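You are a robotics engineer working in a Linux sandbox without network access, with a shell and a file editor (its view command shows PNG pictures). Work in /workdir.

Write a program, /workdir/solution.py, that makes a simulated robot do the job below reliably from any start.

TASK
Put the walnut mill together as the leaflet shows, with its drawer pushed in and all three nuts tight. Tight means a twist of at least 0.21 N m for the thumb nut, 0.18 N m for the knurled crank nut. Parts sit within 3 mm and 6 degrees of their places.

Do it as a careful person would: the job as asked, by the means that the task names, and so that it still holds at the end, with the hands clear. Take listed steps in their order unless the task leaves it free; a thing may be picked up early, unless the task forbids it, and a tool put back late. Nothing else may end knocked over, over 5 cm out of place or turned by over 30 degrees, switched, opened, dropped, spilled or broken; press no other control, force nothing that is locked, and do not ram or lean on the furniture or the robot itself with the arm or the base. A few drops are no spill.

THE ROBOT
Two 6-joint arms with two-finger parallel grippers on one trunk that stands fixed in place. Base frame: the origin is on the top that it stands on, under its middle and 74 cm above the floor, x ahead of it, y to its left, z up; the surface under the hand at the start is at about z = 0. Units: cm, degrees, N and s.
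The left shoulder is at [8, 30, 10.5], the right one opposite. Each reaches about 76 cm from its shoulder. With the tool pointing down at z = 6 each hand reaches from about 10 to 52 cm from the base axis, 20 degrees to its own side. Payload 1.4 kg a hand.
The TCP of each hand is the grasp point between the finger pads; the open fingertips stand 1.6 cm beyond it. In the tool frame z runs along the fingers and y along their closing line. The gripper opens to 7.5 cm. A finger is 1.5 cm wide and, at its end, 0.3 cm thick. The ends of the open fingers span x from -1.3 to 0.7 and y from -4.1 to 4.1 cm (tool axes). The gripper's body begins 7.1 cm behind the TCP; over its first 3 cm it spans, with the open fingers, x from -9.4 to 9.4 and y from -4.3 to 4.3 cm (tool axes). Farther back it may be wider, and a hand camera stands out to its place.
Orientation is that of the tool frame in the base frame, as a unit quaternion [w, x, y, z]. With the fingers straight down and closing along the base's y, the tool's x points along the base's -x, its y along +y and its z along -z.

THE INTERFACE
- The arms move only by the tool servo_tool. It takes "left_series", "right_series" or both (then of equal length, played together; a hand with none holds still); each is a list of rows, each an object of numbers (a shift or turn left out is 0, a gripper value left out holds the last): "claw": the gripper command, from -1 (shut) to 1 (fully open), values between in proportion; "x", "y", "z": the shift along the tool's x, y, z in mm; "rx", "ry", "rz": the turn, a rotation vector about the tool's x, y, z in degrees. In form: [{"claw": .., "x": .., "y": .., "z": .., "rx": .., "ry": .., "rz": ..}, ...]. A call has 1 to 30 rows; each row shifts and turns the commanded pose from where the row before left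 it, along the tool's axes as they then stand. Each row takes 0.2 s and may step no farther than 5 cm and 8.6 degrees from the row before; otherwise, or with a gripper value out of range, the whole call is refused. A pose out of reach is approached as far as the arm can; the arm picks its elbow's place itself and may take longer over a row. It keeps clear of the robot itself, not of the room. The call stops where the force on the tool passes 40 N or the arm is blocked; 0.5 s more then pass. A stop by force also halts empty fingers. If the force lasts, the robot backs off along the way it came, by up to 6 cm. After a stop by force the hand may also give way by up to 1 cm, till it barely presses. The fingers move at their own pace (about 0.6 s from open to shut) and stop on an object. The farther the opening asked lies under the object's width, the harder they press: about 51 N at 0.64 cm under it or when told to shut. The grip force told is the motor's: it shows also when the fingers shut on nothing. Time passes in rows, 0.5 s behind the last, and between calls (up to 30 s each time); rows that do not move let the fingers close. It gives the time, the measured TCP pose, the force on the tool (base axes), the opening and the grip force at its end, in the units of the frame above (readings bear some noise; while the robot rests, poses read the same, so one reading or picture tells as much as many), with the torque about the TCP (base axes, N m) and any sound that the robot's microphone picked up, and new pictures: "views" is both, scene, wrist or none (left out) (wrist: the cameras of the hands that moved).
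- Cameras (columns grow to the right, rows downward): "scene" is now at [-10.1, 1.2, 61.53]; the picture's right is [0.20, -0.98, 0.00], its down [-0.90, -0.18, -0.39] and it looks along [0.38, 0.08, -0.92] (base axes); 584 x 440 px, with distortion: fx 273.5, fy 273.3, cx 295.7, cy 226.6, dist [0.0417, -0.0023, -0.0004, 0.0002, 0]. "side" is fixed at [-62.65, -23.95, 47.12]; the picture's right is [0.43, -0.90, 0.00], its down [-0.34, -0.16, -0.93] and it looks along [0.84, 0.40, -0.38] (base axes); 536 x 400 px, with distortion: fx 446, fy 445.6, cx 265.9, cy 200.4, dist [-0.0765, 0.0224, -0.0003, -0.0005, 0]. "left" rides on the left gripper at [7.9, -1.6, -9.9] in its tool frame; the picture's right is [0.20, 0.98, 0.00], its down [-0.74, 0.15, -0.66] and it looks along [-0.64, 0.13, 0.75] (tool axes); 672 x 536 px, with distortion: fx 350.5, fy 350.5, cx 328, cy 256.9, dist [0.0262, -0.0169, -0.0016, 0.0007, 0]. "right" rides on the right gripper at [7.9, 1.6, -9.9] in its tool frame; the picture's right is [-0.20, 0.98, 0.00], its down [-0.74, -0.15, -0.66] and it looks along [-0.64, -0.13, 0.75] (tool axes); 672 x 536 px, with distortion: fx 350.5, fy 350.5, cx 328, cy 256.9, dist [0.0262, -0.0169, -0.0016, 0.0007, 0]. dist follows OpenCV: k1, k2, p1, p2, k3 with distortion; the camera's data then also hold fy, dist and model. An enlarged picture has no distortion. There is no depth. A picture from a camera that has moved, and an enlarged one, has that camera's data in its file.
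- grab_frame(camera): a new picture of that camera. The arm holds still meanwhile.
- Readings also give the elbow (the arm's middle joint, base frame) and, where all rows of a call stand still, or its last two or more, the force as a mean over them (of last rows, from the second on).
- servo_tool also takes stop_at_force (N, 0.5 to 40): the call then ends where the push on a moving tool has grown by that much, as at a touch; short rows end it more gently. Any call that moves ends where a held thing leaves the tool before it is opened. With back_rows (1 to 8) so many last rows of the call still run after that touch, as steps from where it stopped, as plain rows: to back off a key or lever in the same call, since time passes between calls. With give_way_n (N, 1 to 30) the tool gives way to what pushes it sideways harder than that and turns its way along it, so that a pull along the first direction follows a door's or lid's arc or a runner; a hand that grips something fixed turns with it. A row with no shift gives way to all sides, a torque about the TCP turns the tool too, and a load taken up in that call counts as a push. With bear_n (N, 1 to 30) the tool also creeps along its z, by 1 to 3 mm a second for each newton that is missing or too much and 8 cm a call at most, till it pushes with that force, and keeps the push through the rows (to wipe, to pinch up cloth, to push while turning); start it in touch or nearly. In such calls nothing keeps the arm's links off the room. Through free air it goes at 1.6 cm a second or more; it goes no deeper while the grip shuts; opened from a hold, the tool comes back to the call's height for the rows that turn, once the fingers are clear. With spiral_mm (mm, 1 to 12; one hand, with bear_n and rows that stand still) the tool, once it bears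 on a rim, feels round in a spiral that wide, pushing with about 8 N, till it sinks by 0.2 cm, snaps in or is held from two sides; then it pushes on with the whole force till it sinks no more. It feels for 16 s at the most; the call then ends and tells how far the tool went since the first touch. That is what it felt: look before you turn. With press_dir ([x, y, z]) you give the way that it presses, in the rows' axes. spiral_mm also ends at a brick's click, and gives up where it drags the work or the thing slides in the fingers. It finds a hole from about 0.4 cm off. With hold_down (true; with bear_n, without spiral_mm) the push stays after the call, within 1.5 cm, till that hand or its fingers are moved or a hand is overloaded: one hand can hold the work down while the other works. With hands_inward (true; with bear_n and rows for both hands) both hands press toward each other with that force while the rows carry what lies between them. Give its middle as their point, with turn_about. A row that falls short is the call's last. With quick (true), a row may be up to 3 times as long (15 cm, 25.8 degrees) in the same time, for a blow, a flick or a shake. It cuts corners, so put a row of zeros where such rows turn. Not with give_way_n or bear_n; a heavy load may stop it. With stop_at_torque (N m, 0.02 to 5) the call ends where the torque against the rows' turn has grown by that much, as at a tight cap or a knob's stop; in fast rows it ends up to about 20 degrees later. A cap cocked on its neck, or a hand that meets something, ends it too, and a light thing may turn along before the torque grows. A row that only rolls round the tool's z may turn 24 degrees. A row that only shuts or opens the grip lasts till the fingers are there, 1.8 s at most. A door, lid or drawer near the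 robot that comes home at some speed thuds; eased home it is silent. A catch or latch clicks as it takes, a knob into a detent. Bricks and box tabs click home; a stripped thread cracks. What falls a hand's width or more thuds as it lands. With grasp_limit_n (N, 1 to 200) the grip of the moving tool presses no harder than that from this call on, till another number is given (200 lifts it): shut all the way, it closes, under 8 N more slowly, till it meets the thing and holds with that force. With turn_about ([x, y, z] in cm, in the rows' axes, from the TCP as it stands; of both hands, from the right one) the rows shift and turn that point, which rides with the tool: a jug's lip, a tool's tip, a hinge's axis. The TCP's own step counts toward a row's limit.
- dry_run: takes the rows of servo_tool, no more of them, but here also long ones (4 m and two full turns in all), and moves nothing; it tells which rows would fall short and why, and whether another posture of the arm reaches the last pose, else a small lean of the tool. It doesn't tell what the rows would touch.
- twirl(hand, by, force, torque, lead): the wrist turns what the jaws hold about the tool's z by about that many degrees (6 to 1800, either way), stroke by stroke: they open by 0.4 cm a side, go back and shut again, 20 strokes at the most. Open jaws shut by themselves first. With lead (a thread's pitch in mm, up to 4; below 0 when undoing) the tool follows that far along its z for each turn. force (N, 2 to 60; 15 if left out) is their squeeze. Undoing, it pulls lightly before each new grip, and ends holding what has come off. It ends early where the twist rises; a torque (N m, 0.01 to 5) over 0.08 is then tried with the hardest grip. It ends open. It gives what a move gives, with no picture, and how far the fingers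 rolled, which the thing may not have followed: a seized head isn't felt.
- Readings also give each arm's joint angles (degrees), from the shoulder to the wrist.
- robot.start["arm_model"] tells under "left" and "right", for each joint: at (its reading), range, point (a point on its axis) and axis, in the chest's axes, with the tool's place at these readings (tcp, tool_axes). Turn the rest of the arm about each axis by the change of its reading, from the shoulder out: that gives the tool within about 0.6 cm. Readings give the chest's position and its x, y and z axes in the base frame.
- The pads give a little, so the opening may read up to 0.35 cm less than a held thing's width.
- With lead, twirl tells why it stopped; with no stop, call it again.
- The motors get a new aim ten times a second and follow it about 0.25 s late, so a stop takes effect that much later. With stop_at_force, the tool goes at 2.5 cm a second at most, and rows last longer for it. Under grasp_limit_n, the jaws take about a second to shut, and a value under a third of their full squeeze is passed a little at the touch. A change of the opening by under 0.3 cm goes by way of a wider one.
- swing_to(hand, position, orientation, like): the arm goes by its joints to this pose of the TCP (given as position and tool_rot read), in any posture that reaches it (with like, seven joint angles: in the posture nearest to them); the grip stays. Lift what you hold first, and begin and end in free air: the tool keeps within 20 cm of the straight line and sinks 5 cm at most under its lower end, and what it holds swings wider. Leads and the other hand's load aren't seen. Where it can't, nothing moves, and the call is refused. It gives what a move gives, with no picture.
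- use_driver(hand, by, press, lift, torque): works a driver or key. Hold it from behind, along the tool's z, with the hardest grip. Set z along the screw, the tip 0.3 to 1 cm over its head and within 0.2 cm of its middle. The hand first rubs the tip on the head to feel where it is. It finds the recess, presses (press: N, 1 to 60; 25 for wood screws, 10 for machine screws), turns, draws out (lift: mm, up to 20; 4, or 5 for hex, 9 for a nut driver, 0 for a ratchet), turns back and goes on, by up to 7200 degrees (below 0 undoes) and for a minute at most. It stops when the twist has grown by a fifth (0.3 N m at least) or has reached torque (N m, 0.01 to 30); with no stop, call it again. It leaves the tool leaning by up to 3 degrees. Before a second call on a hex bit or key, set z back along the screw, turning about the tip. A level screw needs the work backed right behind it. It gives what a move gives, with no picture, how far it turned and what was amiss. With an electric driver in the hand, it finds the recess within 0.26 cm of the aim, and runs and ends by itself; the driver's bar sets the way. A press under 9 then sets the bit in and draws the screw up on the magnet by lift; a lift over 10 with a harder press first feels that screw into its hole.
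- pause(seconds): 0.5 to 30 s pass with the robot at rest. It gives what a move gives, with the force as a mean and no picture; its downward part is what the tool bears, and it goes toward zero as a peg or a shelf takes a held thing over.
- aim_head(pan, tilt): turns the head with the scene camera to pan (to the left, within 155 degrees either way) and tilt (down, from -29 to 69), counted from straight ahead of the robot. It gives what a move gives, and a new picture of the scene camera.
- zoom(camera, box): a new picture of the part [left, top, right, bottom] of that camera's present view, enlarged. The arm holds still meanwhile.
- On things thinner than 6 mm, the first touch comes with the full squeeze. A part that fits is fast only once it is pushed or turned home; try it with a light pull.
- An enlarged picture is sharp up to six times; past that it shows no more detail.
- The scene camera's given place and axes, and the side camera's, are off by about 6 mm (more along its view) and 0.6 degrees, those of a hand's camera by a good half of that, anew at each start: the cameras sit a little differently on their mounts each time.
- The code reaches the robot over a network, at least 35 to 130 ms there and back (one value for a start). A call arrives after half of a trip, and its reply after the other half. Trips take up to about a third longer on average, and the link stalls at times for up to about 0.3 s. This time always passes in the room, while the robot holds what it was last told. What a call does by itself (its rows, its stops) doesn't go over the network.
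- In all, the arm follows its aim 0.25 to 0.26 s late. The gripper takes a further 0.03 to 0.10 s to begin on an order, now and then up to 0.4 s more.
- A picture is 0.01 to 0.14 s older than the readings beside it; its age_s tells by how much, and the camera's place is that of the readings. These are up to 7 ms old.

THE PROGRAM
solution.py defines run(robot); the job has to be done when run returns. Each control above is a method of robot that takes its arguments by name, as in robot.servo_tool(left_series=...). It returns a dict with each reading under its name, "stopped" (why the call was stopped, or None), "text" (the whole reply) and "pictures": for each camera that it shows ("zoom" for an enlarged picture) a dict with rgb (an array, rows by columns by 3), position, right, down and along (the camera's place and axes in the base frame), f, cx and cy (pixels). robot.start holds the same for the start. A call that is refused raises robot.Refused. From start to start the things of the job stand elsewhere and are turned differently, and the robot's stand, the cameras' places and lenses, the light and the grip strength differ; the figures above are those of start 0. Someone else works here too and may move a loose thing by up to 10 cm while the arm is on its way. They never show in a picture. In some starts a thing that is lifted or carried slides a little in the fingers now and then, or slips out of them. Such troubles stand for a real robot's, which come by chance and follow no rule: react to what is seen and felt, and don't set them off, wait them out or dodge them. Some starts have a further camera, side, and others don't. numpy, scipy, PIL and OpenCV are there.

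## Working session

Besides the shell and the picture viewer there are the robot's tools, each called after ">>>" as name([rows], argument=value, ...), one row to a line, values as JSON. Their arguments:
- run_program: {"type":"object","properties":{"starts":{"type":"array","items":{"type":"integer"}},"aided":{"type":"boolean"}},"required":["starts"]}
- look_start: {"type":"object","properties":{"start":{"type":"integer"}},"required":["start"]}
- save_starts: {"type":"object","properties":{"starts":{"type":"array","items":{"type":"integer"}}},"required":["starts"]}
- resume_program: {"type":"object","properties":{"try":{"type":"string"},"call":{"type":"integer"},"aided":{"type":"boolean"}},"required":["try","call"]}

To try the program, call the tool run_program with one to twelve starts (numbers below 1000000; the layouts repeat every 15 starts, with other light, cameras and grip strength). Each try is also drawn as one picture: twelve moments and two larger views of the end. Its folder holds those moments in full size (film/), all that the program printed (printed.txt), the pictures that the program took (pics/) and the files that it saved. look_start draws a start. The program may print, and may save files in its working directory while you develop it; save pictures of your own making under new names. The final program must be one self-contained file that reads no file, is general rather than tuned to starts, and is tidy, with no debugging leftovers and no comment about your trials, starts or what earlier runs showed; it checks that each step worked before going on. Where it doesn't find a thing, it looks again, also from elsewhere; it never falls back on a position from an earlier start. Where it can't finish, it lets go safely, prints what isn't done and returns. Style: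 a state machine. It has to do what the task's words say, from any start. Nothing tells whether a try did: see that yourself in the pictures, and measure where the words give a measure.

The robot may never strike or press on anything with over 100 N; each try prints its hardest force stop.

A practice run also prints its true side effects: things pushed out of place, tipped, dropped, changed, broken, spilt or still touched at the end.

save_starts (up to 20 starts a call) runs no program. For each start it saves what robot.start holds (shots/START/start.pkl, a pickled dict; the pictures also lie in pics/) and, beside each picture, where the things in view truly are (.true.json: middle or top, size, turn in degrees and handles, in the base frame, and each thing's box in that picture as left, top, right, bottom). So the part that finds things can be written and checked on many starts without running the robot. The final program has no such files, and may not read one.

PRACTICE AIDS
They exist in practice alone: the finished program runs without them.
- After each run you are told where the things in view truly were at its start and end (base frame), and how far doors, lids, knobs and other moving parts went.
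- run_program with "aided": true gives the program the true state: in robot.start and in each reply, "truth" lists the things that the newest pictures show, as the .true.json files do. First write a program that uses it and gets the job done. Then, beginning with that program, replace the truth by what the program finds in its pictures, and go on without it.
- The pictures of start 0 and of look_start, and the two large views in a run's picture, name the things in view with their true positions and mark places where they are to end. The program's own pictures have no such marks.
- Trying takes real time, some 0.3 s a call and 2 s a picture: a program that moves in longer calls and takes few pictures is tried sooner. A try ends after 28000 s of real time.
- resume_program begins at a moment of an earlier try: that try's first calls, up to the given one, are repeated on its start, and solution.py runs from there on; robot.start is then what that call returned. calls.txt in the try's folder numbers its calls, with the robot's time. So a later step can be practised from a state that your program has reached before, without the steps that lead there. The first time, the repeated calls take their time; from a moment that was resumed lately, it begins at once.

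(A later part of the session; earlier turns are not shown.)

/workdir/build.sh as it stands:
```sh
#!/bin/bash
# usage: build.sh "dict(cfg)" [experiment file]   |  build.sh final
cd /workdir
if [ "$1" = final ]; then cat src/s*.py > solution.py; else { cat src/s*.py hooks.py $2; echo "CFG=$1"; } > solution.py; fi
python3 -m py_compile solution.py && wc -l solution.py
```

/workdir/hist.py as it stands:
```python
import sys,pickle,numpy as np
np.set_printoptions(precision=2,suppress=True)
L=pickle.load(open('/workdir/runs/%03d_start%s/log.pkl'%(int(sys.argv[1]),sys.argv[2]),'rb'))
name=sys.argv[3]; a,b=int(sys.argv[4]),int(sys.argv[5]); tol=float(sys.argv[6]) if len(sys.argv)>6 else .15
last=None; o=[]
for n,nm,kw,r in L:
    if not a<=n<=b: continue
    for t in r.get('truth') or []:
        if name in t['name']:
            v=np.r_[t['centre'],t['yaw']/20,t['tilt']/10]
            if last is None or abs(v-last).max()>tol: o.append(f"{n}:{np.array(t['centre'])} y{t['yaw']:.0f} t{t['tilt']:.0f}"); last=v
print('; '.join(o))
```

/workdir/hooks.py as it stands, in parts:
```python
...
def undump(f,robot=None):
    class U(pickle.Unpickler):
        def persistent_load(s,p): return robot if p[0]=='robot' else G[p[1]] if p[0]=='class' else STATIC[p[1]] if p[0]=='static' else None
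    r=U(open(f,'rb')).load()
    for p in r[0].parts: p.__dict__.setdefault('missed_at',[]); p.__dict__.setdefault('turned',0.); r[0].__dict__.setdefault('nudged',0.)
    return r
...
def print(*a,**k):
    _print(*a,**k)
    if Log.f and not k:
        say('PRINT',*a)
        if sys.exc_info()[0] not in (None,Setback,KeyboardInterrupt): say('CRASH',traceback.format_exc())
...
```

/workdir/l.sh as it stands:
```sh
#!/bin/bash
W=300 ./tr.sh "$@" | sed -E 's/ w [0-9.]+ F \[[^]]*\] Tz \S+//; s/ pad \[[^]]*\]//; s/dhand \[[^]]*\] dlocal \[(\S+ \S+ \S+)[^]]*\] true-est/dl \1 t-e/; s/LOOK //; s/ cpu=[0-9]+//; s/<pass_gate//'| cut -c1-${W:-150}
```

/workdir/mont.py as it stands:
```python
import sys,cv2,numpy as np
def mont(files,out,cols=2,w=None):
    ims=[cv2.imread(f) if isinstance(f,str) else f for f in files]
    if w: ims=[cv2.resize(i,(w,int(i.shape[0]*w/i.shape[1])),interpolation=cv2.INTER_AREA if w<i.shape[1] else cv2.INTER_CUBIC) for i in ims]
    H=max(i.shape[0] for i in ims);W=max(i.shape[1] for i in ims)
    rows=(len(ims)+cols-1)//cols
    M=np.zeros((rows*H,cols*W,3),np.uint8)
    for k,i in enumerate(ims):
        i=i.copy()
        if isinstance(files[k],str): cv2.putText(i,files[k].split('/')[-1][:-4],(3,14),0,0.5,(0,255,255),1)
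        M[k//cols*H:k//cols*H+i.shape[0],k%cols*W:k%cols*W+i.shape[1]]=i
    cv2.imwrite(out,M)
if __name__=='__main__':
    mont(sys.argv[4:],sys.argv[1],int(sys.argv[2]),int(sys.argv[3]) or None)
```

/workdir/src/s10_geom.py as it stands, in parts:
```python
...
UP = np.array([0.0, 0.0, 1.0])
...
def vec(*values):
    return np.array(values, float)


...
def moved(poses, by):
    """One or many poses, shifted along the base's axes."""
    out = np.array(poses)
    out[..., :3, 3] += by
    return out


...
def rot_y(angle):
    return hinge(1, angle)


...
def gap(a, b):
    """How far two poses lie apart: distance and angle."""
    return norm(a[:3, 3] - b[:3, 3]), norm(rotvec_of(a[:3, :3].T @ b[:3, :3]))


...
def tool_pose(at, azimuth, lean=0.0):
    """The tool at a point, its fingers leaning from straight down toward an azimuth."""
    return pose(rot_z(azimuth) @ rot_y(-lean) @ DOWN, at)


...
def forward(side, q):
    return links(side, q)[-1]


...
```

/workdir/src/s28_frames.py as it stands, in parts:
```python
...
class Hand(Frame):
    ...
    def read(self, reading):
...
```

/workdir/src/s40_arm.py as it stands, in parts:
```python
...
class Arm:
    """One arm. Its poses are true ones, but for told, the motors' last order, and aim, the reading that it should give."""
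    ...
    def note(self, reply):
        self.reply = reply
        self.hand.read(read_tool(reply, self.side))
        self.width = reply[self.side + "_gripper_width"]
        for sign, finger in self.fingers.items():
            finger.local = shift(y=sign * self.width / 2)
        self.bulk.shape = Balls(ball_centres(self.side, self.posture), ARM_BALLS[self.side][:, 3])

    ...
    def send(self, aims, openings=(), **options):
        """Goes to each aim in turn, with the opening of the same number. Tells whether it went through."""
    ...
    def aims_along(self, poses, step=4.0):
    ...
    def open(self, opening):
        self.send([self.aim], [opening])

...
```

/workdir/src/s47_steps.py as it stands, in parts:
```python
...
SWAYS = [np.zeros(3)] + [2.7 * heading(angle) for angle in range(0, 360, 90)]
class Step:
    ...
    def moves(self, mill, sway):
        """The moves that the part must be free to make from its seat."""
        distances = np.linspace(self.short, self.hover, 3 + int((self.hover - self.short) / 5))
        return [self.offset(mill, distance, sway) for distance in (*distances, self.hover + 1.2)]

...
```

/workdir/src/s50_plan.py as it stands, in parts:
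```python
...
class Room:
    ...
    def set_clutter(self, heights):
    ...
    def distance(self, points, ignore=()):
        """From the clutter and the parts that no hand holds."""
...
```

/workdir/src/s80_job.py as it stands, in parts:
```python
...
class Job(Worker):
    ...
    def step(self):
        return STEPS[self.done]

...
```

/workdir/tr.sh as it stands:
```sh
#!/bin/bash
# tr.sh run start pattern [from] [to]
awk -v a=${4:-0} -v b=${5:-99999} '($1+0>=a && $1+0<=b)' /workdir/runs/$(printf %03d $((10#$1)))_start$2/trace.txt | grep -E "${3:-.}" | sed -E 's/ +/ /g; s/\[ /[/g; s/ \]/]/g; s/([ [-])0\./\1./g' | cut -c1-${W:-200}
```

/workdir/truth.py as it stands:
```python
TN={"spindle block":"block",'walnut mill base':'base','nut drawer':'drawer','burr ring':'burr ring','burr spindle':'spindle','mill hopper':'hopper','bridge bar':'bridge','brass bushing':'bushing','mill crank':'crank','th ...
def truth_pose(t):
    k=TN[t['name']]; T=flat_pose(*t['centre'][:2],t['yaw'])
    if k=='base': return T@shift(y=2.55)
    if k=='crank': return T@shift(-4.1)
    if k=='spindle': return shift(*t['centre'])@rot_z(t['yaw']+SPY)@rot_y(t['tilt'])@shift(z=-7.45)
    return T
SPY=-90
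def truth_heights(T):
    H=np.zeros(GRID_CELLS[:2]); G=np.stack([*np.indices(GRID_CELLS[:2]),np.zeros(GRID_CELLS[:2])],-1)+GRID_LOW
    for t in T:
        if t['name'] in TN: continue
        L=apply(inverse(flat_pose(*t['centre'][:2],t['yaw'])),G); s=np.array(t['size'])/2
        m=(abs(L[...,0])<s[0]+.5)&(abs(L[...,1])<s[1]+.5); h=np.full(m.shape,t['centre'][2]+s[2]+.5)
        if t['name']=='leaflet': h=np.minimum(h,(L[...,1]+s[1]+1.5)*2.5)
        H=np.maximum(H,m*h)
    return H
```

```bash
cd /workdir && W=150 ./tr.sh 32 47 '.' 66 98 | sed -E 's/ Tz.*//; s/ w [0-9.]+//' ; python3 hist.py 32 47 base 60 200; ./l.sh 32 47 'STATE' 100 300 | cut -c1-60 | tr '\n' ';'; grep -n -h -e swing_to exp/*.py | cut -c1-220
```

```text
70 CHART [25. 45.] [-25. 45.]
70 STATE choose drawer t=138 cpu=24 
70 STATE nudge drawer t=139 cpu=25 
72 move<travel l 35 pad [10.96 4.35 10.21] lag [.11 .02 .04] F [.2 .2 -.1]
74 LOOK True 1 base=0.88 .9/0.9 dhand [.46 1.4 -.78] dlocal [. . -. -.01 . -.01] true-est [-.02 -.53 .03] tilt 0/0.6
75 move<reach l 6 pad [11.44 1.95 6.87] lag [-.04 .02 .1] F [-.2 .2 2.1]
77 LOOK True 1 base=0.85 .9/0.8 dhand [-.01 -.05 -.09] dlocal [-.01 . -. -.01 .01 .02] true-est [-.02 -.54 .03] tilt 0/0.6
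78 move<reach l 3 pad [11.79 .92 5.37] lag [.06 . .06] F [-1.2 .6 -.4]
79 press<shove l 2 pad [11.87 .79 5.07] lag [.02 .14 -.26] F [-1.4 2.3 -3.4]
80 press<shove l 1 pad [11.91 .69 5.03] lag [-.01 .2 -.31] F [.2 1.8 2.1]
81 press<shove l 1 pad [11.93 .62 5.] lag [-.04 .22 -.33] F [.2 .2 .3]
82 press<shove l 3 pad [11.97 .31 5.16] lag [-.18 .46 -.66] F [-1.5 2.8 -.9]
83 press<shove l 2 pad [12.05 .32 4.98] lag [-.23 .74 -.86] F [-1.2 1.9 .]
84 press<shove l 3 pad [12.07 .31 4.97] lag [-.37 1.21 -1.39] F [-.1 -1.5 1.5]
85 press<shove l 3 pad [12.12 .32 4.95] lag [-.49 1.69 -1.94] F [-1.8 3.8 -1.1]
86 press<shove l 3 pad [12.15 .3 4.97] lag [-.62 2.12 -2.46] F [-1.8 4.9 -3.9]
87 press<shove l 3 pad [12.2 .28 4.93] lag [-.75 2.56 -3.05] F [-2.1 4.5 -.5]
88 press<shove l 3 pad [12.24 .26 4.93] lag [-.88 2.99 -3.62] F [-2.7 8.7 -4.8]
89 press<shove l 3 pad [12.25 .24 4.97] lag [-1.05 3.4 -4.15] F [-1.8 10. -4.1]
90 press<shove l 3 pad [12.27 .22 5.] lag [-1.19 3.8 -4.71] F [-5. 8. -1.]
91 press<shove l 3 pad [12.3 .21 5.04] lag [-1.33 4.19 -5.26] F [-5. 9.9 -6.6]
92 press<shove l 3 pad [12.32 .2 5.01] lag [-1.47 4.57 -5.89] F [-5.1 8.8 -1.]
93 press<shove l 3 pad [12.34 .17 5.02] lag [-1.61 4.91 -6.49] F [-4.4 11.2 -1.]
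94 press<shove l 3 pad [12.37 .16 5.04] lag [-1.76 5.27 -7.09] F [-4.6 11.6 -1.9]
95 !! stopped in row 3 (left hand): the arm was blocked (hand on something outside); the commanded pose is now the measured one
95 press<shove l 3 pad [11.84 .82 4.47] lag [. . .] F [-.5 1.1 -.5]
97 press<shove l 42 pad [12.39 -2.11 8.09] lag [-1.68 3. -4.98] F [-3.3 5.5 3.5]
98 relax<shove l 4 pad [12.19 -2.21 8.15] lag [-.21 -.09 .07] F [-1.3 .6 1.7]
60:[17.1 -5.4  9.4] y-67 t0; 95:[17.3 -6.   9.4] y-64 t0; 97:[17.6 -7.3  9.4] y-58 t0; 146:[17.4 -7.2  9.4] y-59 t0; 148:[17.1 -6.9  9.4] y-61 t0; 149:[16.9 -6.6  9.4] y-62 t0; 150:[16.6 -6.2  9.4] y-64 t0; 151:[16.3 -5.7  9.4] y-66 t0
103 STATE survey drawer t=172 ;106 STATE recover drawer t=176 ;106 STATE survey drawer t=176 ;117 STATE search drawer t=191 ;123 STATE choose drawer t=197 ;123 STATE nudge drawer t=197 ;156 STATE survey drawer t=224 ;167 STATE search drawer t=237 ;173 STATE choose drawer t=248 ;173 STATE nudge drawer t=248 ;176 STATE recover drawer t=254 ;178 STATE survey drawer t=257 ;191 STATE search drawer t=276 ;198 STATE choose drawer t=286 ;198 STATE fetch drawer t=288 drawer right cost 5.7 final Tru;209 STATE insert drawer t=307 ;232 STATE choose drawer t=369 ;232 STATE push drawer t=369 ;247 STATE check_drawer drawer t=392 ;250 STATE choose drawer t=395 ;250 STATE advance drawer t=395 ;250 STATE choose burr ring t=395 ;250 STATE fetch burr ring t=401 burr ring left cost 4.2 fina;266 STATE insert burr ring t=424 ;271 STATE recover burr ring t=513 ;274 STATE unload burr ring t=518 ;278 STATE recover burr ring t=531 ;280 STATE unload burr ring t=542 ;284 STATE recover burr ring t=556 ;288 STATE unload burr ring t=564 ;292 STATE recover burr ring t=577 ;296 STATE unload burr ring t=585 ;300 STATE recover burr ring t=595 ;9: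        r=s.R.swing_to(hand=side,position=[float(v) for v in T[:3,3]],orientation=[float(v) for v in (w,x,y,z)])
```

```bash
cd /workdir && W=150 ./tr.sh 30 34 'shove|STATE (nudge|fetch)|!!' 66 180 | sed -E 's/ Tz.*//; s/ w [0-9.]+//' | awk 'NR%3==1 || /STATE|!!/' ; cat > /tmp/a.py <<'EOF'
exec(open('/workdir/dev.py').read())
for d in sorted(glob.glob('/workdir/runs/0[23]*')):
    n=int(d.split('start')[1])
    if n%15 not in (2,4,8,12,11): continue
    o=''
    for f in sorted(glob.glob(d+'/ck/*_choose.pkl'))[:5]:
        s,_=undump(f)
        if s.done or s.fitted: break
        s.room.set_clutter(s.room.heights)
        o+=' %s:%s'%(f[-15:-11],s.room.distance(s.lane,[s.mill,*s.loose_parts]).reshape(len(s.step.moves(s.mill.world,SWAYS[0])),-1).min(1)[-3:])
    if o: print(n%15,d[-11:],o)
EOF
python3 /tmp/a.py
```

```text
81 STATE nudge drawer t=138 cpu=29 
91 press<shove l 2 pad [16.26 27.06 9.99] lag [. .08 .04] F [-.5 . .3]
94 press<shove l 2 pad [16.27 26.93 9.86] lag [.04 .91 -.25] F [-.7 4.5 .6]
97 press<shove l 2 pad [16.27 26.89 9.89] lag [.12 1.89 -.53] F [.9 7. -.3]
100 press<shove l 2 pad [16.24 26.78 9.91] lag [.15 2.79 -.86] F [.8 6.7 .]
103 press<shove l 2 pad [16.02 26.49 9.95] lag [-.06 3.26 -1.07] F [-.2 9.7 2.]
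106 press<shove l 1 pad [15.73 26.05 9.97] lag [-.43 3.4 -1.2] F [-1.9 10.5 .5]
109 press<shove l 2 pad [15.16 25.28 9.95] lag [-1.14 3.36 -1.38] F [-.7 11.4 .6]
112 press<shove l 1 pad [14.85 24.33 9.98] lag [-1.88 3.61 -1.43] F [-2.5 10.8 2.5]
115 press<shove l 2 pad [14.33 23.12 10.04] lag [-2.72 3.53 -1.61] F [-4. 8.8 2.3]
118 relax<shove l 4 pad [13.63 21.85 10.13] lag [-.32 .26 -.04] F [-1.5 1.1 -.4]
140 STATE fetch drawer t=217 cpu=36 drawer left cost 9.7 final False pad [4.22 -.8 2.8] q [16. 13. 110. 45. -17. -55.] -> [1. 11. 113. 39. 10. 2
163 STATE fetch drawer t=257 cpu=40 drawer left cost 4.0 final True pad [1.5 -4.03 3.3] q [-8. 20. 98. 56. -14. -67.] -> [-62. -21. 136. 50. . 
8 020_start23  0063:[1.46 1.71 1.69]
12 020_start27  0063:[3.17 2.   1.22]
2 028_start32  0069:[0.18 1.14 1.58] 0090:[0.16 1.13 1.57]
4 028_start34  0069:[-4.22 -3.91 -3.33] 0116:[-4.17 -3.94 -3.32] 0165:[-4.14 -3.94 -3.31] 0189:[-4.12 -3.89 -3.3 ] 0242:[-4.06 -3.87 -3.25]
4 030_start34  0081:[-4.33 -4.3  -3.15] 0140:[2.97 1.73 0.61] 0163:[2.99 1.76 0.67]
8 031_start38  0101:[1.53 1.94 1.97]
12 031_start42  0069:[3.28 2.1  1.31]
11 031_start86  0069:[2.31 2.14 2.09]
2 032_start47  0070:[0.72 1.44 1.89] 0123:[ 0.73 -1.15 -1.88] 0173:[1.18 1.85 2.35] 0198:[1.18 1.85 2.35]
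8 032_start53  0111:[1.44 1.56 1.54]
```

```bash
cd /workdir && cat > exp/x8.py <<'EOF'
def x8(s,R):
    a=s.arms['right']; side='right'
    def sync(tag):
        r=a.reply; t=r['clock']; T=a.hand.reading
        try:
            a.note(R.swing_to(hand=side,position=r[side+'_position'],orientation=r[side+'_tool_rot'],like=r[side+'_joint angles']))
            print(tag,'swing dt %.1f'%(a.reply['clock']-t),np.round(gap(T,a.hand.reading),2),a.reply['stopped'],[l for l in a.reply['text'].split('\n') if not l.startswith(('left','right_','right j','clock','chest','head'))])
        except R.Refused as e: print(tag,'refused',e)
        a.aim=a.told=T
    def probe(tag):
        o=[]
        for q in ((20,-20,85,60,0,0),(-20,-25,80,70,10,20),(10,-30,100,50,-10,-20)):
            a.send(a.aims_along([forward(side,vec(*q))],3.)); a.send([a.aim]*3); o.append(np.round(gap(a.told,a.hand.reading),2))
        print(tag,*o)
    Arm.take_up_order=lambda s:None
    probe('first'); sync('free'); probe('after free')
    T=a.hand.reading; ok=a.send([T@rot_y(8*k) for k in range(1,20)]); print(ok)
    Arm.order_for=lambda s,aim:aim
    probe('x'); T=a.hand.reading; ok=a.send([moved(T,UP*3.5*k) for k in range(1,14)]); print(ok,a.reply['text'][:200]); sync('short'); probe('after short')
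    T=tool_pose(vec(33,-28,8),0,45); a.send(a.aims_along([T],3.),[0.]); ok=a.send(a.aims_along([moved(T,-UP*20)],.5)); print(ok,a.reply['stopped'],a.hand.place,a.reply['right_ft_force']); sync('blocked'); a.send(a.aims_along([T],1.)); probe('after blocked')
EOF
./build.sh "dict(exp='x8')" exp/x8.py
```

```text
2935 solution.py
```

>>> run_program(starts=[1], aided=true)

```text
start 1: the program ran to its end; ended at 69 s after 39 calls; force stops 2, the hardest at 48 N; side effects: none; picture: runs/033_start1/film.png
truly, at the start (base frame, cm): walnut mill base middle [29.1, 14.8, 9.4], turned 85.0 degrees; nut drawer middle [42.3, 29.3, 2.3], turned -131.0 degrees; burr ring middle [56.0, 33.6, 1.0], turned -82.0 degrees; burr spindle middle [9.9, 5.6, 1.2], turned 49.0 degrees; mill hopper middle [61.3, 22.2, 2.7], turned -38.0 degrees; bridge bar middle [17.7, -20.9, 0.5], turned -132.0 degrees; brass bushing middle [39.2, -0.8, 1.1], turned -131.0 degrees; mill crank middle [4.1, -17.8, 2.2], turned 43.0 degrees; thumb nut middle [20.3, 2.7, 0.7], turned -137.0 degrees; thumb nut middle [23.0, -3.5, 0.7], turned -144.0 degrees; knurled crank nut middle [43.7, 4.8, 0.7], turned 14.0 degrees; bag of walnuts middle [17.0, -42.4, 9.5], turned -147.0 degrees; spindle block middle [26.5, -9.5, 1.5], turned -135.0 degrees; leaflet middle [48.9, -12.3, 13.3], turned -141.0 degrees; cinnamon tin middle [82.7, 23.3, 6.4], turned -124.0 degrees
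truly, at the end (base frame, cm): walnut mill base middle [29.1, 14.8, 9.4], turned 85.0 degrees; nut drawer middle [42.3, 29.3, 2.3], turned -131.0 degrees; burr ring middle [56.0, 33.6, 1.0], turned -82.0 degrees; burr spindle middle [9.9, 5.6, 1.2], turned 49.0 degrees; mill hopper middle [61.3, 22.2, 2.7], turned -38.0 degrees; bridge bar middle [17.2, -21.4, 0.5], turned -132.0 degrees; brass bushing middle [39.2, -0.8, 1.1], turned -131.0 degrees; mill crank middle [4.1, -17.8, 2.2], turned 43.0 degrees; thumb nut middle [20.3, 2.7, 0.7], turned -137.0 degrees; thumb nut middle [23.0, -3.5, 0.7], turned -144.0 degrees; knurled crank nut middle [43.7, 4.8, 0.7], turned 14.0 degrees; spindle block middle [26.5, -9.5, 1.5], turned -135.0 degrees; leaflet middle [56.2, -12.9, 13.3], turned -131.0 degrees; bag of walnuts middle [17.0, -42.4, 9.5], turned -147.0 degrees; cinnamon tin middle [82.7, 23.3, 6.4], turned -124.0 degrees
first [0.19 0.44] [0.15 0.19] [0.23 0.81]
free swing dt 0.8 [0.01 0.  ] None []
after free [0.12 0.46] [0.11 0.26] [0.24 0.73]
True
x [0.26 0.17] [0.26 0.5 ] [0.49 0.97]
False clock: 32.6
left_position: [39.85, 29.59, 12.42]
left_tool_rot: [-0.008, 0.0, 1.0, -0.003]
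left_ft_force: [0.1, -0.5, -0.3]
left_torque: [0.0, -0.02, 0.01]
left_gripper_width: 7.5
left_finger_force: 0
short swing dt 0.9 [0.02 0.  ] None []
after short [0.09 4.33] [ 0.66 11.26] [ 0.65 11.47]
False stopped in row 4 (right hand): the force on the tool passed its limit at 48 N (the readings are from after the stop); the commanded pose is now the measured one [ 37.14 -18.3    1.92] [-0.7, -2.3, 0.5]
blocked swing dt 0.8 [0.06 0.11] None ['stops so far: 2, the hardest at 48 N']
after blocked [0.13 0.24] [0.13 0.39] [0.28 0.55]
```

```bash
cd /workdir; ls; wc -l src/*.py; cat build.sh; ls runs | tail -15
```

```text
__pycache__
bak
build.sh
dev.py
ed.py
ends.py
exp
f.sh
hist.py
hooks.py
keep
l.sh
mont.py
ortho.py
pics
plot.py
rows.py
runs
shots
solution.py
src
start0
t.sh
tr.sh
truth.py
turns.py
tw.py
v.py
   259 src/s10_geom.py
   215 src/s20_shapes.py
    48 src/s25_parts.py
   159 src/s28_frames.py
   243 src/s30_fit.py
   233 src/s40_arm.py
   111 src/s45_kinds.py
    81 src/s47_steps.py
   438 src/s50_plan.py
   168 src/s60_find.py
   339 src/s70_skills.py
   469 src/s80_job.py
  2763 total
#!/bin/bash
# usage: build.sh "dict(cfg)" [experiment file]   |  build.sh final
cd /workdir
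if [ "$1" = final ]; then cat src/s*.py > solution.py; else { cat src/s*.py hooks.py $2; echo "CFG=$1"; } > solution.py; fi
python3 -m py_compile solution.py && wc -l solution.py
030_start40
030_start43
031_start38
031_start39
031_start42
031_start86
032_start45
032_start46
032_start47
032_start48
032_start51
032_start53
032_start54
032_start59
033_start1
```

```bash
cd /workdir; cat src/s10_geom.py src/s28_frames.py
```

```text
import math
from collections import namedtuple
from contextlib import contextmanager
from functools import cached_property
from itertools import product

import cv2
import numpy as np
from scipy import fft, ndimage
from scipy.optimize import least_squares
from scipy.sparse.csgraph import dijkstra
from scipy.spatial import ConvexHull
from scipy.spatial.distance import cdist
from scipy.spatial.transform import Rotation

# ----------------------------------------------------------------------------
# Geometry. Lengths are in cm, angles in degrees, poses are 4 x 4 matrices.
# ----------------------------------------------------------------------------

UP = np.array([0.0, 0.0, 1.0])
SIDES = ("left", "right")
RANDOM = np.random.default_rng(0)


def vec(*values):
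    return np.array(values, float)


def norm(v):
    return float(np.linalg.norm(v))


def unit(v):
    return np.asarray(v, float) / max(norm(v), 1e-12)


def wrap(angle, period=360.0):
    return (angle + period / 2) % period - period / 2


def turn(rotvec):
    """The rotation matrix of a rotation vector."""
    return cv2.Rodrigues(np.radians(np.asarray(rotvec, float)))[0]


def rotvec_of(rot):
    return Rotation.from_matrix(rot[:3, :3]).as_rotvec(degrees=True)


def pose(rot=None, at=(0, 0, 0)):
    out = np.eye(4)
    if rot is not None:
        out[:3, :3] = rot[:3, :3]
    out[:3, 3] = at
    return out


def shift(x=0.0, y=0.0, z=0.0):
    return pose(None, (x, y, z))


def moved(poses, by):
    """One or many poses, shifted along the base's axes."""
    out = np.array(poses)
    out[..., :3, 3] += by
    return out


def hinge(axis, angle):
    """Poses turned about a coordinate axis by one or many angles."""
    out = np.zeros(np.shape(angle) + (4, 4)) + np.eye(4)
    i, j = (axis + 1) % 3, (axis + 2) % 3
    out[..., i, i] = out[..., j, j] = np.cos(np.radians(angle))
    out[..., j, i] = np.sin(np.radians(angle))
    out[..., i, j] = -out[..., j, i]
    return out


def rot_x(angle):
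    return hinge(0, angle)


def rot_y(angle):
    return hinge(1, angle)


def rot_z(angle):
    return hinge(2, angle)


def flat_pose(x, y, yaw=0.0, z=0.0):
    return shift(x, y, z) @ rot_z(yaw)


def twisted(twist):
    """The pose of six numbers: a shift and a rotation vector."""
    return pose(turn(twist[3:]), twist[:3])


def twist_of(t):
    return vec(*t[:3, 3], *rotvec_of(t))


def twist_map(t):
    """Takes a small twist of a frame to the twist of the pose t that hangs on it."""
    out = np.kron(np.eye(2), t[:3, :3].T)
    out[:3, 3:] = np.radians(t[:3, :3].T @ np.cross(np.eye(3), t[:3, 3]).T)
    return out


def inverse(t):
    return np.linalg.inv(t)


def apply(t, points):
    """Points moved by one pose, or by each of many."""
    turned = np.asarray(points, float) @ np.swapaxes(t[..., :3, :3], -1, -2)
    return turned + (t[:3, 3] if t.ndim == 2 else t[..., None, :3, 3])


def yaw_of(t):
    return math.degrees(math.atan2(t[1, 0] - t[0, 1], t[0, 0] + t[1, 1]))


def bearing(v):
    return math.degrees(math.atan2(v[1], v[0]))


def heading(angle):
    return vec(math.cos(math.radians(angle)), math.sin(math.radians(angle)), 0)


def angle_between(a, b):
    return math.degrees(math.atan2(norm(np.cross(a, b)), float(np.dot(a, b))))


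def tilt_of(t):
    return angle_between(t[:3, 2], UP)


def gap(a, b):
    """How far two poses lie apart: distance and angle."""
    return norm(a[:3, 3] - b[:3, 3]), norm(rotvec_of(a[:3, :3].T @ b[:3, :3]))


def blend(a, b, share):
    rot = a[:3, :3] @ turn(share * rotvec_of(a[:3, :3].T @ b[:3, :3]))
    return pose(rot, a[:3, 3] + share * (b[:3, 3] - a[:3, 3]))


def aligning(a, b):
    """The least rotation that takes the direction a to b."""
    return turn(unit(np.cross(a, b)) * angle_between(a, b))


def turned_about(rot, point):
    return pose(rot, point - rot[:3, :3] @ point)


DOWN = pose(np.diag([-1.0, 1.0, -1.0]))


def tool_pose(at, azimuth, lean=0.0):
    """The tool at a point, its fingers leaning from straight down toward an azimuth."""
    return pose(rot_z(azimuth) @ rot_y(-lean) @ DOWN, at)


# ----------------------------------------------------------------------------
# Kinematics. Joints: swivel, shoulder, elbow, pitch, yaw, roll, counted alike for both arms.
# ----------------------------------------------------------------------------

ROOT = {"left": vec(6, 30, 10.5), "right": vec(6, -30, 10.5)}
SHOULDER_OUT, UPPER_ARM, FOREARM, FOREARM_RISE = 2.0, 26.4, 24.5, 6.0
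WRIST, HAND, HAND_OFFSET = 7.4, 16.63, 4.4
JOINT_LOW = {"left": vec(-173, -88, 24, -88, -88, -118), "right": vec(-148, -88, 24, -88, -88, -118)}
JOINT_HIGH = {"left": vec(148, 118, 175, 88, 88, 118), "right": vec(173, 118, 175, 88, 88, 118)}


def joints_from_reading(side, reading):
    mirror = 1.0 if side == "right" else -1.0
    a = reading
    return vec(mirror * a[0], a[1], a[3], a[4], mirror * (a[5] - 90), mirror * a[6])


def links(side, q):
    """For one or many postures, the frames of swivel, upper arm, forearm, wrist, hand root, hand and tool."""
    q = np.moveaxis(np.asarray(q, float), -1, 0)
    swivel = shift(*ROOT[side]) @ rot_z(q[0])
    upper = swivel @ moved(rot_y(q[1]), (SHOULDER_OUT, 0, 0))
    fore = upper @ moved(rot_y(q[2] - 90), (0, 0, UPPER_ARM))
    wrist = fore @ moved(rot_y(q[3] - 90), (FOREARM, 0, FOREARM_RISE))
    root = wrist @ moved(rot_x(-q[4]), (0, 0, -WRIST))
    hand = root @ rot_z(-q[5])
    tool = hand @ pose(DOWN, (-HAND_OFFSET, 0, -HAND))
    return swivel, upper, fore, wrist, root, hand, tool


def forward(side, q):
    return links(side, q)[-1]


def solve(side, tools):
    """The joint angles for one or many tool poses; where the arm is too short, the elbow is past its end."""
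    tools = np.asarray(tools, float)
    x, z = tools[..., :3, 0], tools[..., :3, 2]
    w = tools[..., :3, 3] - HAND_OFFSET * x - HAND * z - ROOT[side]
    swivel = np.arctan2(w[..., 1], w[..., 0])
    c, s = np.cos(swivel), np.sin(swivel)
    z_out, z_side = z[..., 0] * c + z[..., 1] * s, z[..., 1] * c - z[..., 0] * s
    x_out, x_side = x[..., 0] * c + x[..., 1] * s, x[..., 1] * c - x[..., 0] * s
    lean = np.arctan2(z_out, -z[..., 2])
    yaw = -np.arcsin(np.clip(z_side, -1, 1))
    x_ahead = x_out * np.cos(lean) + x[..., 2] * np.sin(lean)
    x_up = x[..., 2] * np.cos(lean) - x_out * np.sin(lean)
    roll = np.arctan2(x_side * np.cos(yaw) - x_up * np.sin(yaw), -x_ahead)
    out = np.hypot(w[..., 0], w[..., 1]) - WRIST * np.sin(lean) - SHOULDER_OUT
    up = w[..., 2] + WRIST * np.cos(lean)
    fore = math.hypot(FOREARM, FOREARM_RISE)
    bend = np.arccos(np.clip((out ** 2 + up ** 2 - UPPER_ARM ** 2 - fore ** 2) / (2 * UPPER_ARM * fore), -1, 1))
    shoulder = np.arctan2(out, up) - np.arctan2(fore * np.sin(bend), UPPER_ARM + fore * np.cos(bend))
    elbow = bend + math.atan2(FOREARM_RISE, FOREARM)
    pitch = math.pi - lean - shoulder - elbow
    return np.degrees(np.stack([swivel, shoulder, elbow, pitch, yaw, roll], -1))


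def joint_room(side, q):
    """How many degrees the joints keep from their ends (negative: out of reach)."""
    return np.minimum(q - JOINT_LOW[side], JOINT_HIGH[side] - q).min(-1)


def within_reach(side, tool):
    """The nearest tool pose that the joints allow; the tool turns rather than leaves its place."""
    q, low, high = solve(side, tool), JOINT_LOW[side], JOINT_HIGH[side]
    if joint_room(side, q) > 0:
        return tool

    def miss(joints):
        return twist_of(inverse(tool) @ forward(side, joints)) * np.repeat((1, 0.1), 3)

    return forward(side, least_squares(miss, np.clip(q, low + 0.1, high - 0.1), bounds=(low, high), max_nfev=30).x)


def read_tool(reply, side):
    w, x, y, z = reply[side + "_tool_rot"]
    return pose(Rotation.from_quat([x, y, z, w]).as_matrix(), reply[side + "_position"])


def row_between(a, b):
    """The servo row that takes the commanded pose a to b."""
    step = inverse(a) @ b
    return dict(zip(("x", "y", "z", "rx", "ry", "rz"), map(float, (*step[:3, 3] * 10, *rotvec_of(step)))))


def jacobian(side, q):
    """The tool's shift (cm) and turn (degrees), in base axes, for a degree of each joint."""
    *frames, tool = links(side, q)
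    axes = np.array([sign * f[:3, k] for f, k, sign in zip(frames, (2, 1, 1, 1, 0, 2), (1, 1, 1, 1, -1, -1))])
    arms = tool[:3, 3] - np.array([f[:3, 3] for f in frames])
    return np.vstack([np.radians(np.cross(axes, arms)).T, axes.T])


# ----------------------------------------------------------------------------
# Where things are: a tree of frames, estimated together by one Kalman filter.
# ----------------------------------------------------------------------------


class Belief:
    """The joint covariance of all frames that are in doubt."""

    def __init__(self):
        self.slots = {}
        self.covariance = np.zeros((0, 0))

    def widen(self, frame, covariance):
        if frame not in self.slots:
            self.slots[frame] = slice(len(self.covariance), len(self.covariance) + len(covariance))
            self.covariance = np.pad(self.covariance, (0, len(covariance)))
        self.covariance[self.slots[frame], self.slots[frame]] += covariance

    def fade(self, frame, keep):
        if frame in self.slots:
            self.covariance[:, self.slots[frame]] *= keep
            self.covariance.T[:, self.slots[frame]] *= keep

    def freedom(self, frames):
        """How the frames' twists, and all estimates with them, follow from independent unit errors."""
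        choice = np.zeros((6 * len(frames), len(self.covariance)))
        for k, frame in enumerate(frames):
            choice[6 * k:6 * k + 6, self.slots[frame]] = frame.basis
        values, axes = np.linalg.eigh(choice @ self.covariance @ choice.T)
        axes, sizes = axes[:, values > 1e-8], np.sqrt(values[values > 1e-8])
        return axes * sizes, self.covariance @ choice.T @ axes / sizes

    def update(self, gain, state, covariance):
        for frame, slot in self.slots.items():
            frame.nudge(gain[slot] @ state)
        self.covariance += gain @ (covariance - np.eye(len(state))) @ gain.T
        self.covariance = (self.covariance + self.covariance.T) / 2


class Frame:
    """A pose that hangs on a parent frame. The one without a parent is the robot's base."""

    basis = np.eye(6)

    def __init__(self, parent=None, local=None):
        self.parent, self.local = parent, np.eye(4) if local is None else local
        self.belief = Belief() if parent is None else parent.belief

    @property
    def world(self):
        return self.local if self.parent is None else self.parent.world @ self.local

    @property
    def place(self):
        return self.world[:3, 3].copy()

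    def hangs_on(self, other):
        return self is other or (self.parent is not None and self.parent.hangs_on(other))

    def nudge(self, change):
        self.local = self.local @ twisted(change)

    def put(self, parent, world=None):
        """Hangs it on a parent, where it is or at a new pose, free of doubt."""
        self.local = inverse(parent.world) @ (self.world if world is None else world)
        self.parent = parent
        self.belief.fade(self, 0.0)
        return self

    @contextmanager
    def imagined(self, world):
        """Has it at another pose for a while."""
        local, self.local = self.local, inverse(self.parent.world) @ world
        try:
            yield
        finally:
            self.local = local

    def loosen(self, along, about, axes=None):
        """Adds doubt: so much along and about its own axes, or those of a given pose."""
        spread = np.diag(np.r_[np.broadcast_to(along, 3), np.broadcast_to(about, 3)])
        if axes is not None:
            spread = twist_map(inverse(axes) @ self.world) @ spread
        self.belief.widen(self, spread @ spread.T)
        return self


class Body(Frame):
    def __init__(self, shape, parent, local=None):
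        super().__init__(parent, local)
        self.shape = shape

    @property
    def middle(self):
        return apply(self.world, self.shape.middle)

    @property
    def corners(self):
        return apply(self.world, self.shape.corners)

    def distance(self, points):
        return self.shape.distance(apply(inverse(self.world), points))

    def loosen_flat(self, along, about):
        """Adds the doubt of a thing that may have slid on the table."""
        return self.loosen((along, along, 0), (0, 0, about), shift(*self.middle))


class Hand(Frame):
    """The true tool pose: the motors' reading, corrected by what the pictures have taught about the arm.

    The errors are a passing twist, the misplacement of the stand and of each link, and each joint's offset and sag.
    """

    PASSING = np.repeat((0.06, 0.15), 3)
    LASTING = np.concatenate([np.repeat((0.7, 0.8) + 6 * (0.3, 0.3), 3), np.repeat((1.4, 1.0), 6)])

    def __init__(self, side, base, reading):
        super().__init__(base, reading)
        self.side, self.reading = side, reading
        self.errors = np.zeros(6 + len(self.LASTING))
        self.belief.widen(self, np.diag(np.r_[self.PASSING, self.LASTING] ** 2))
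        self.read(reading)

    def slopes(self, reading):
        q = solve(self.side, reading)
        *frames, tool = links(self.side, q)
        by_joint = jacobian(self.side, q)
        own = np.kron(np.eye(2), tool[:3, :3].T) @ by_joint
        by_link = [twist_map(inverse(frame) @ tool) for frame in (shift(*ROOT[self.side]), *frames)]
        return np.hstack([np.eye(6), *by_link, own, own * by_joint[2] / 0.35])

    def read(self, reading):
        distance, angle = gap(self.reading, reading)
        keep = np.ones(len(self.errors))
        keep[:6] = 0.95 * math.exp(-distance / 25 - angle / 60)
        self.errors *= keep
        self.belief.fade(self, keep)
        self.belief.widen(self, np.diag((1 - keep ** 2) * np.r_[self.PASSING, self.LASTING] ** 2))
        self.reading, self.basis = reading, self.slopes(reading)
        self.nudge(0.0)

    def nudge(self, change):
        self.errors += change
        self.local = self.reading @ twisted(self.basis @ self.errors)

    def reading_for(self, true):
        reading = true @ inverse(twisted(self.basis @ self.errors))
        for _ in range(2):
            reading = true @ inverse(twisted(self.slopes(reading) @ self.errors))
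        return reading

    @property
    def misreading(self):
        """By how much the joints read off when the arm reaches far out over the table."""
        q = vec(bearing(vec(45, 0, 0) - ROOT[self.side]), 20, 60, 55, 0, 0)
        return solve(self.side, self.reading_for(forward(self.side, q))) - q
```

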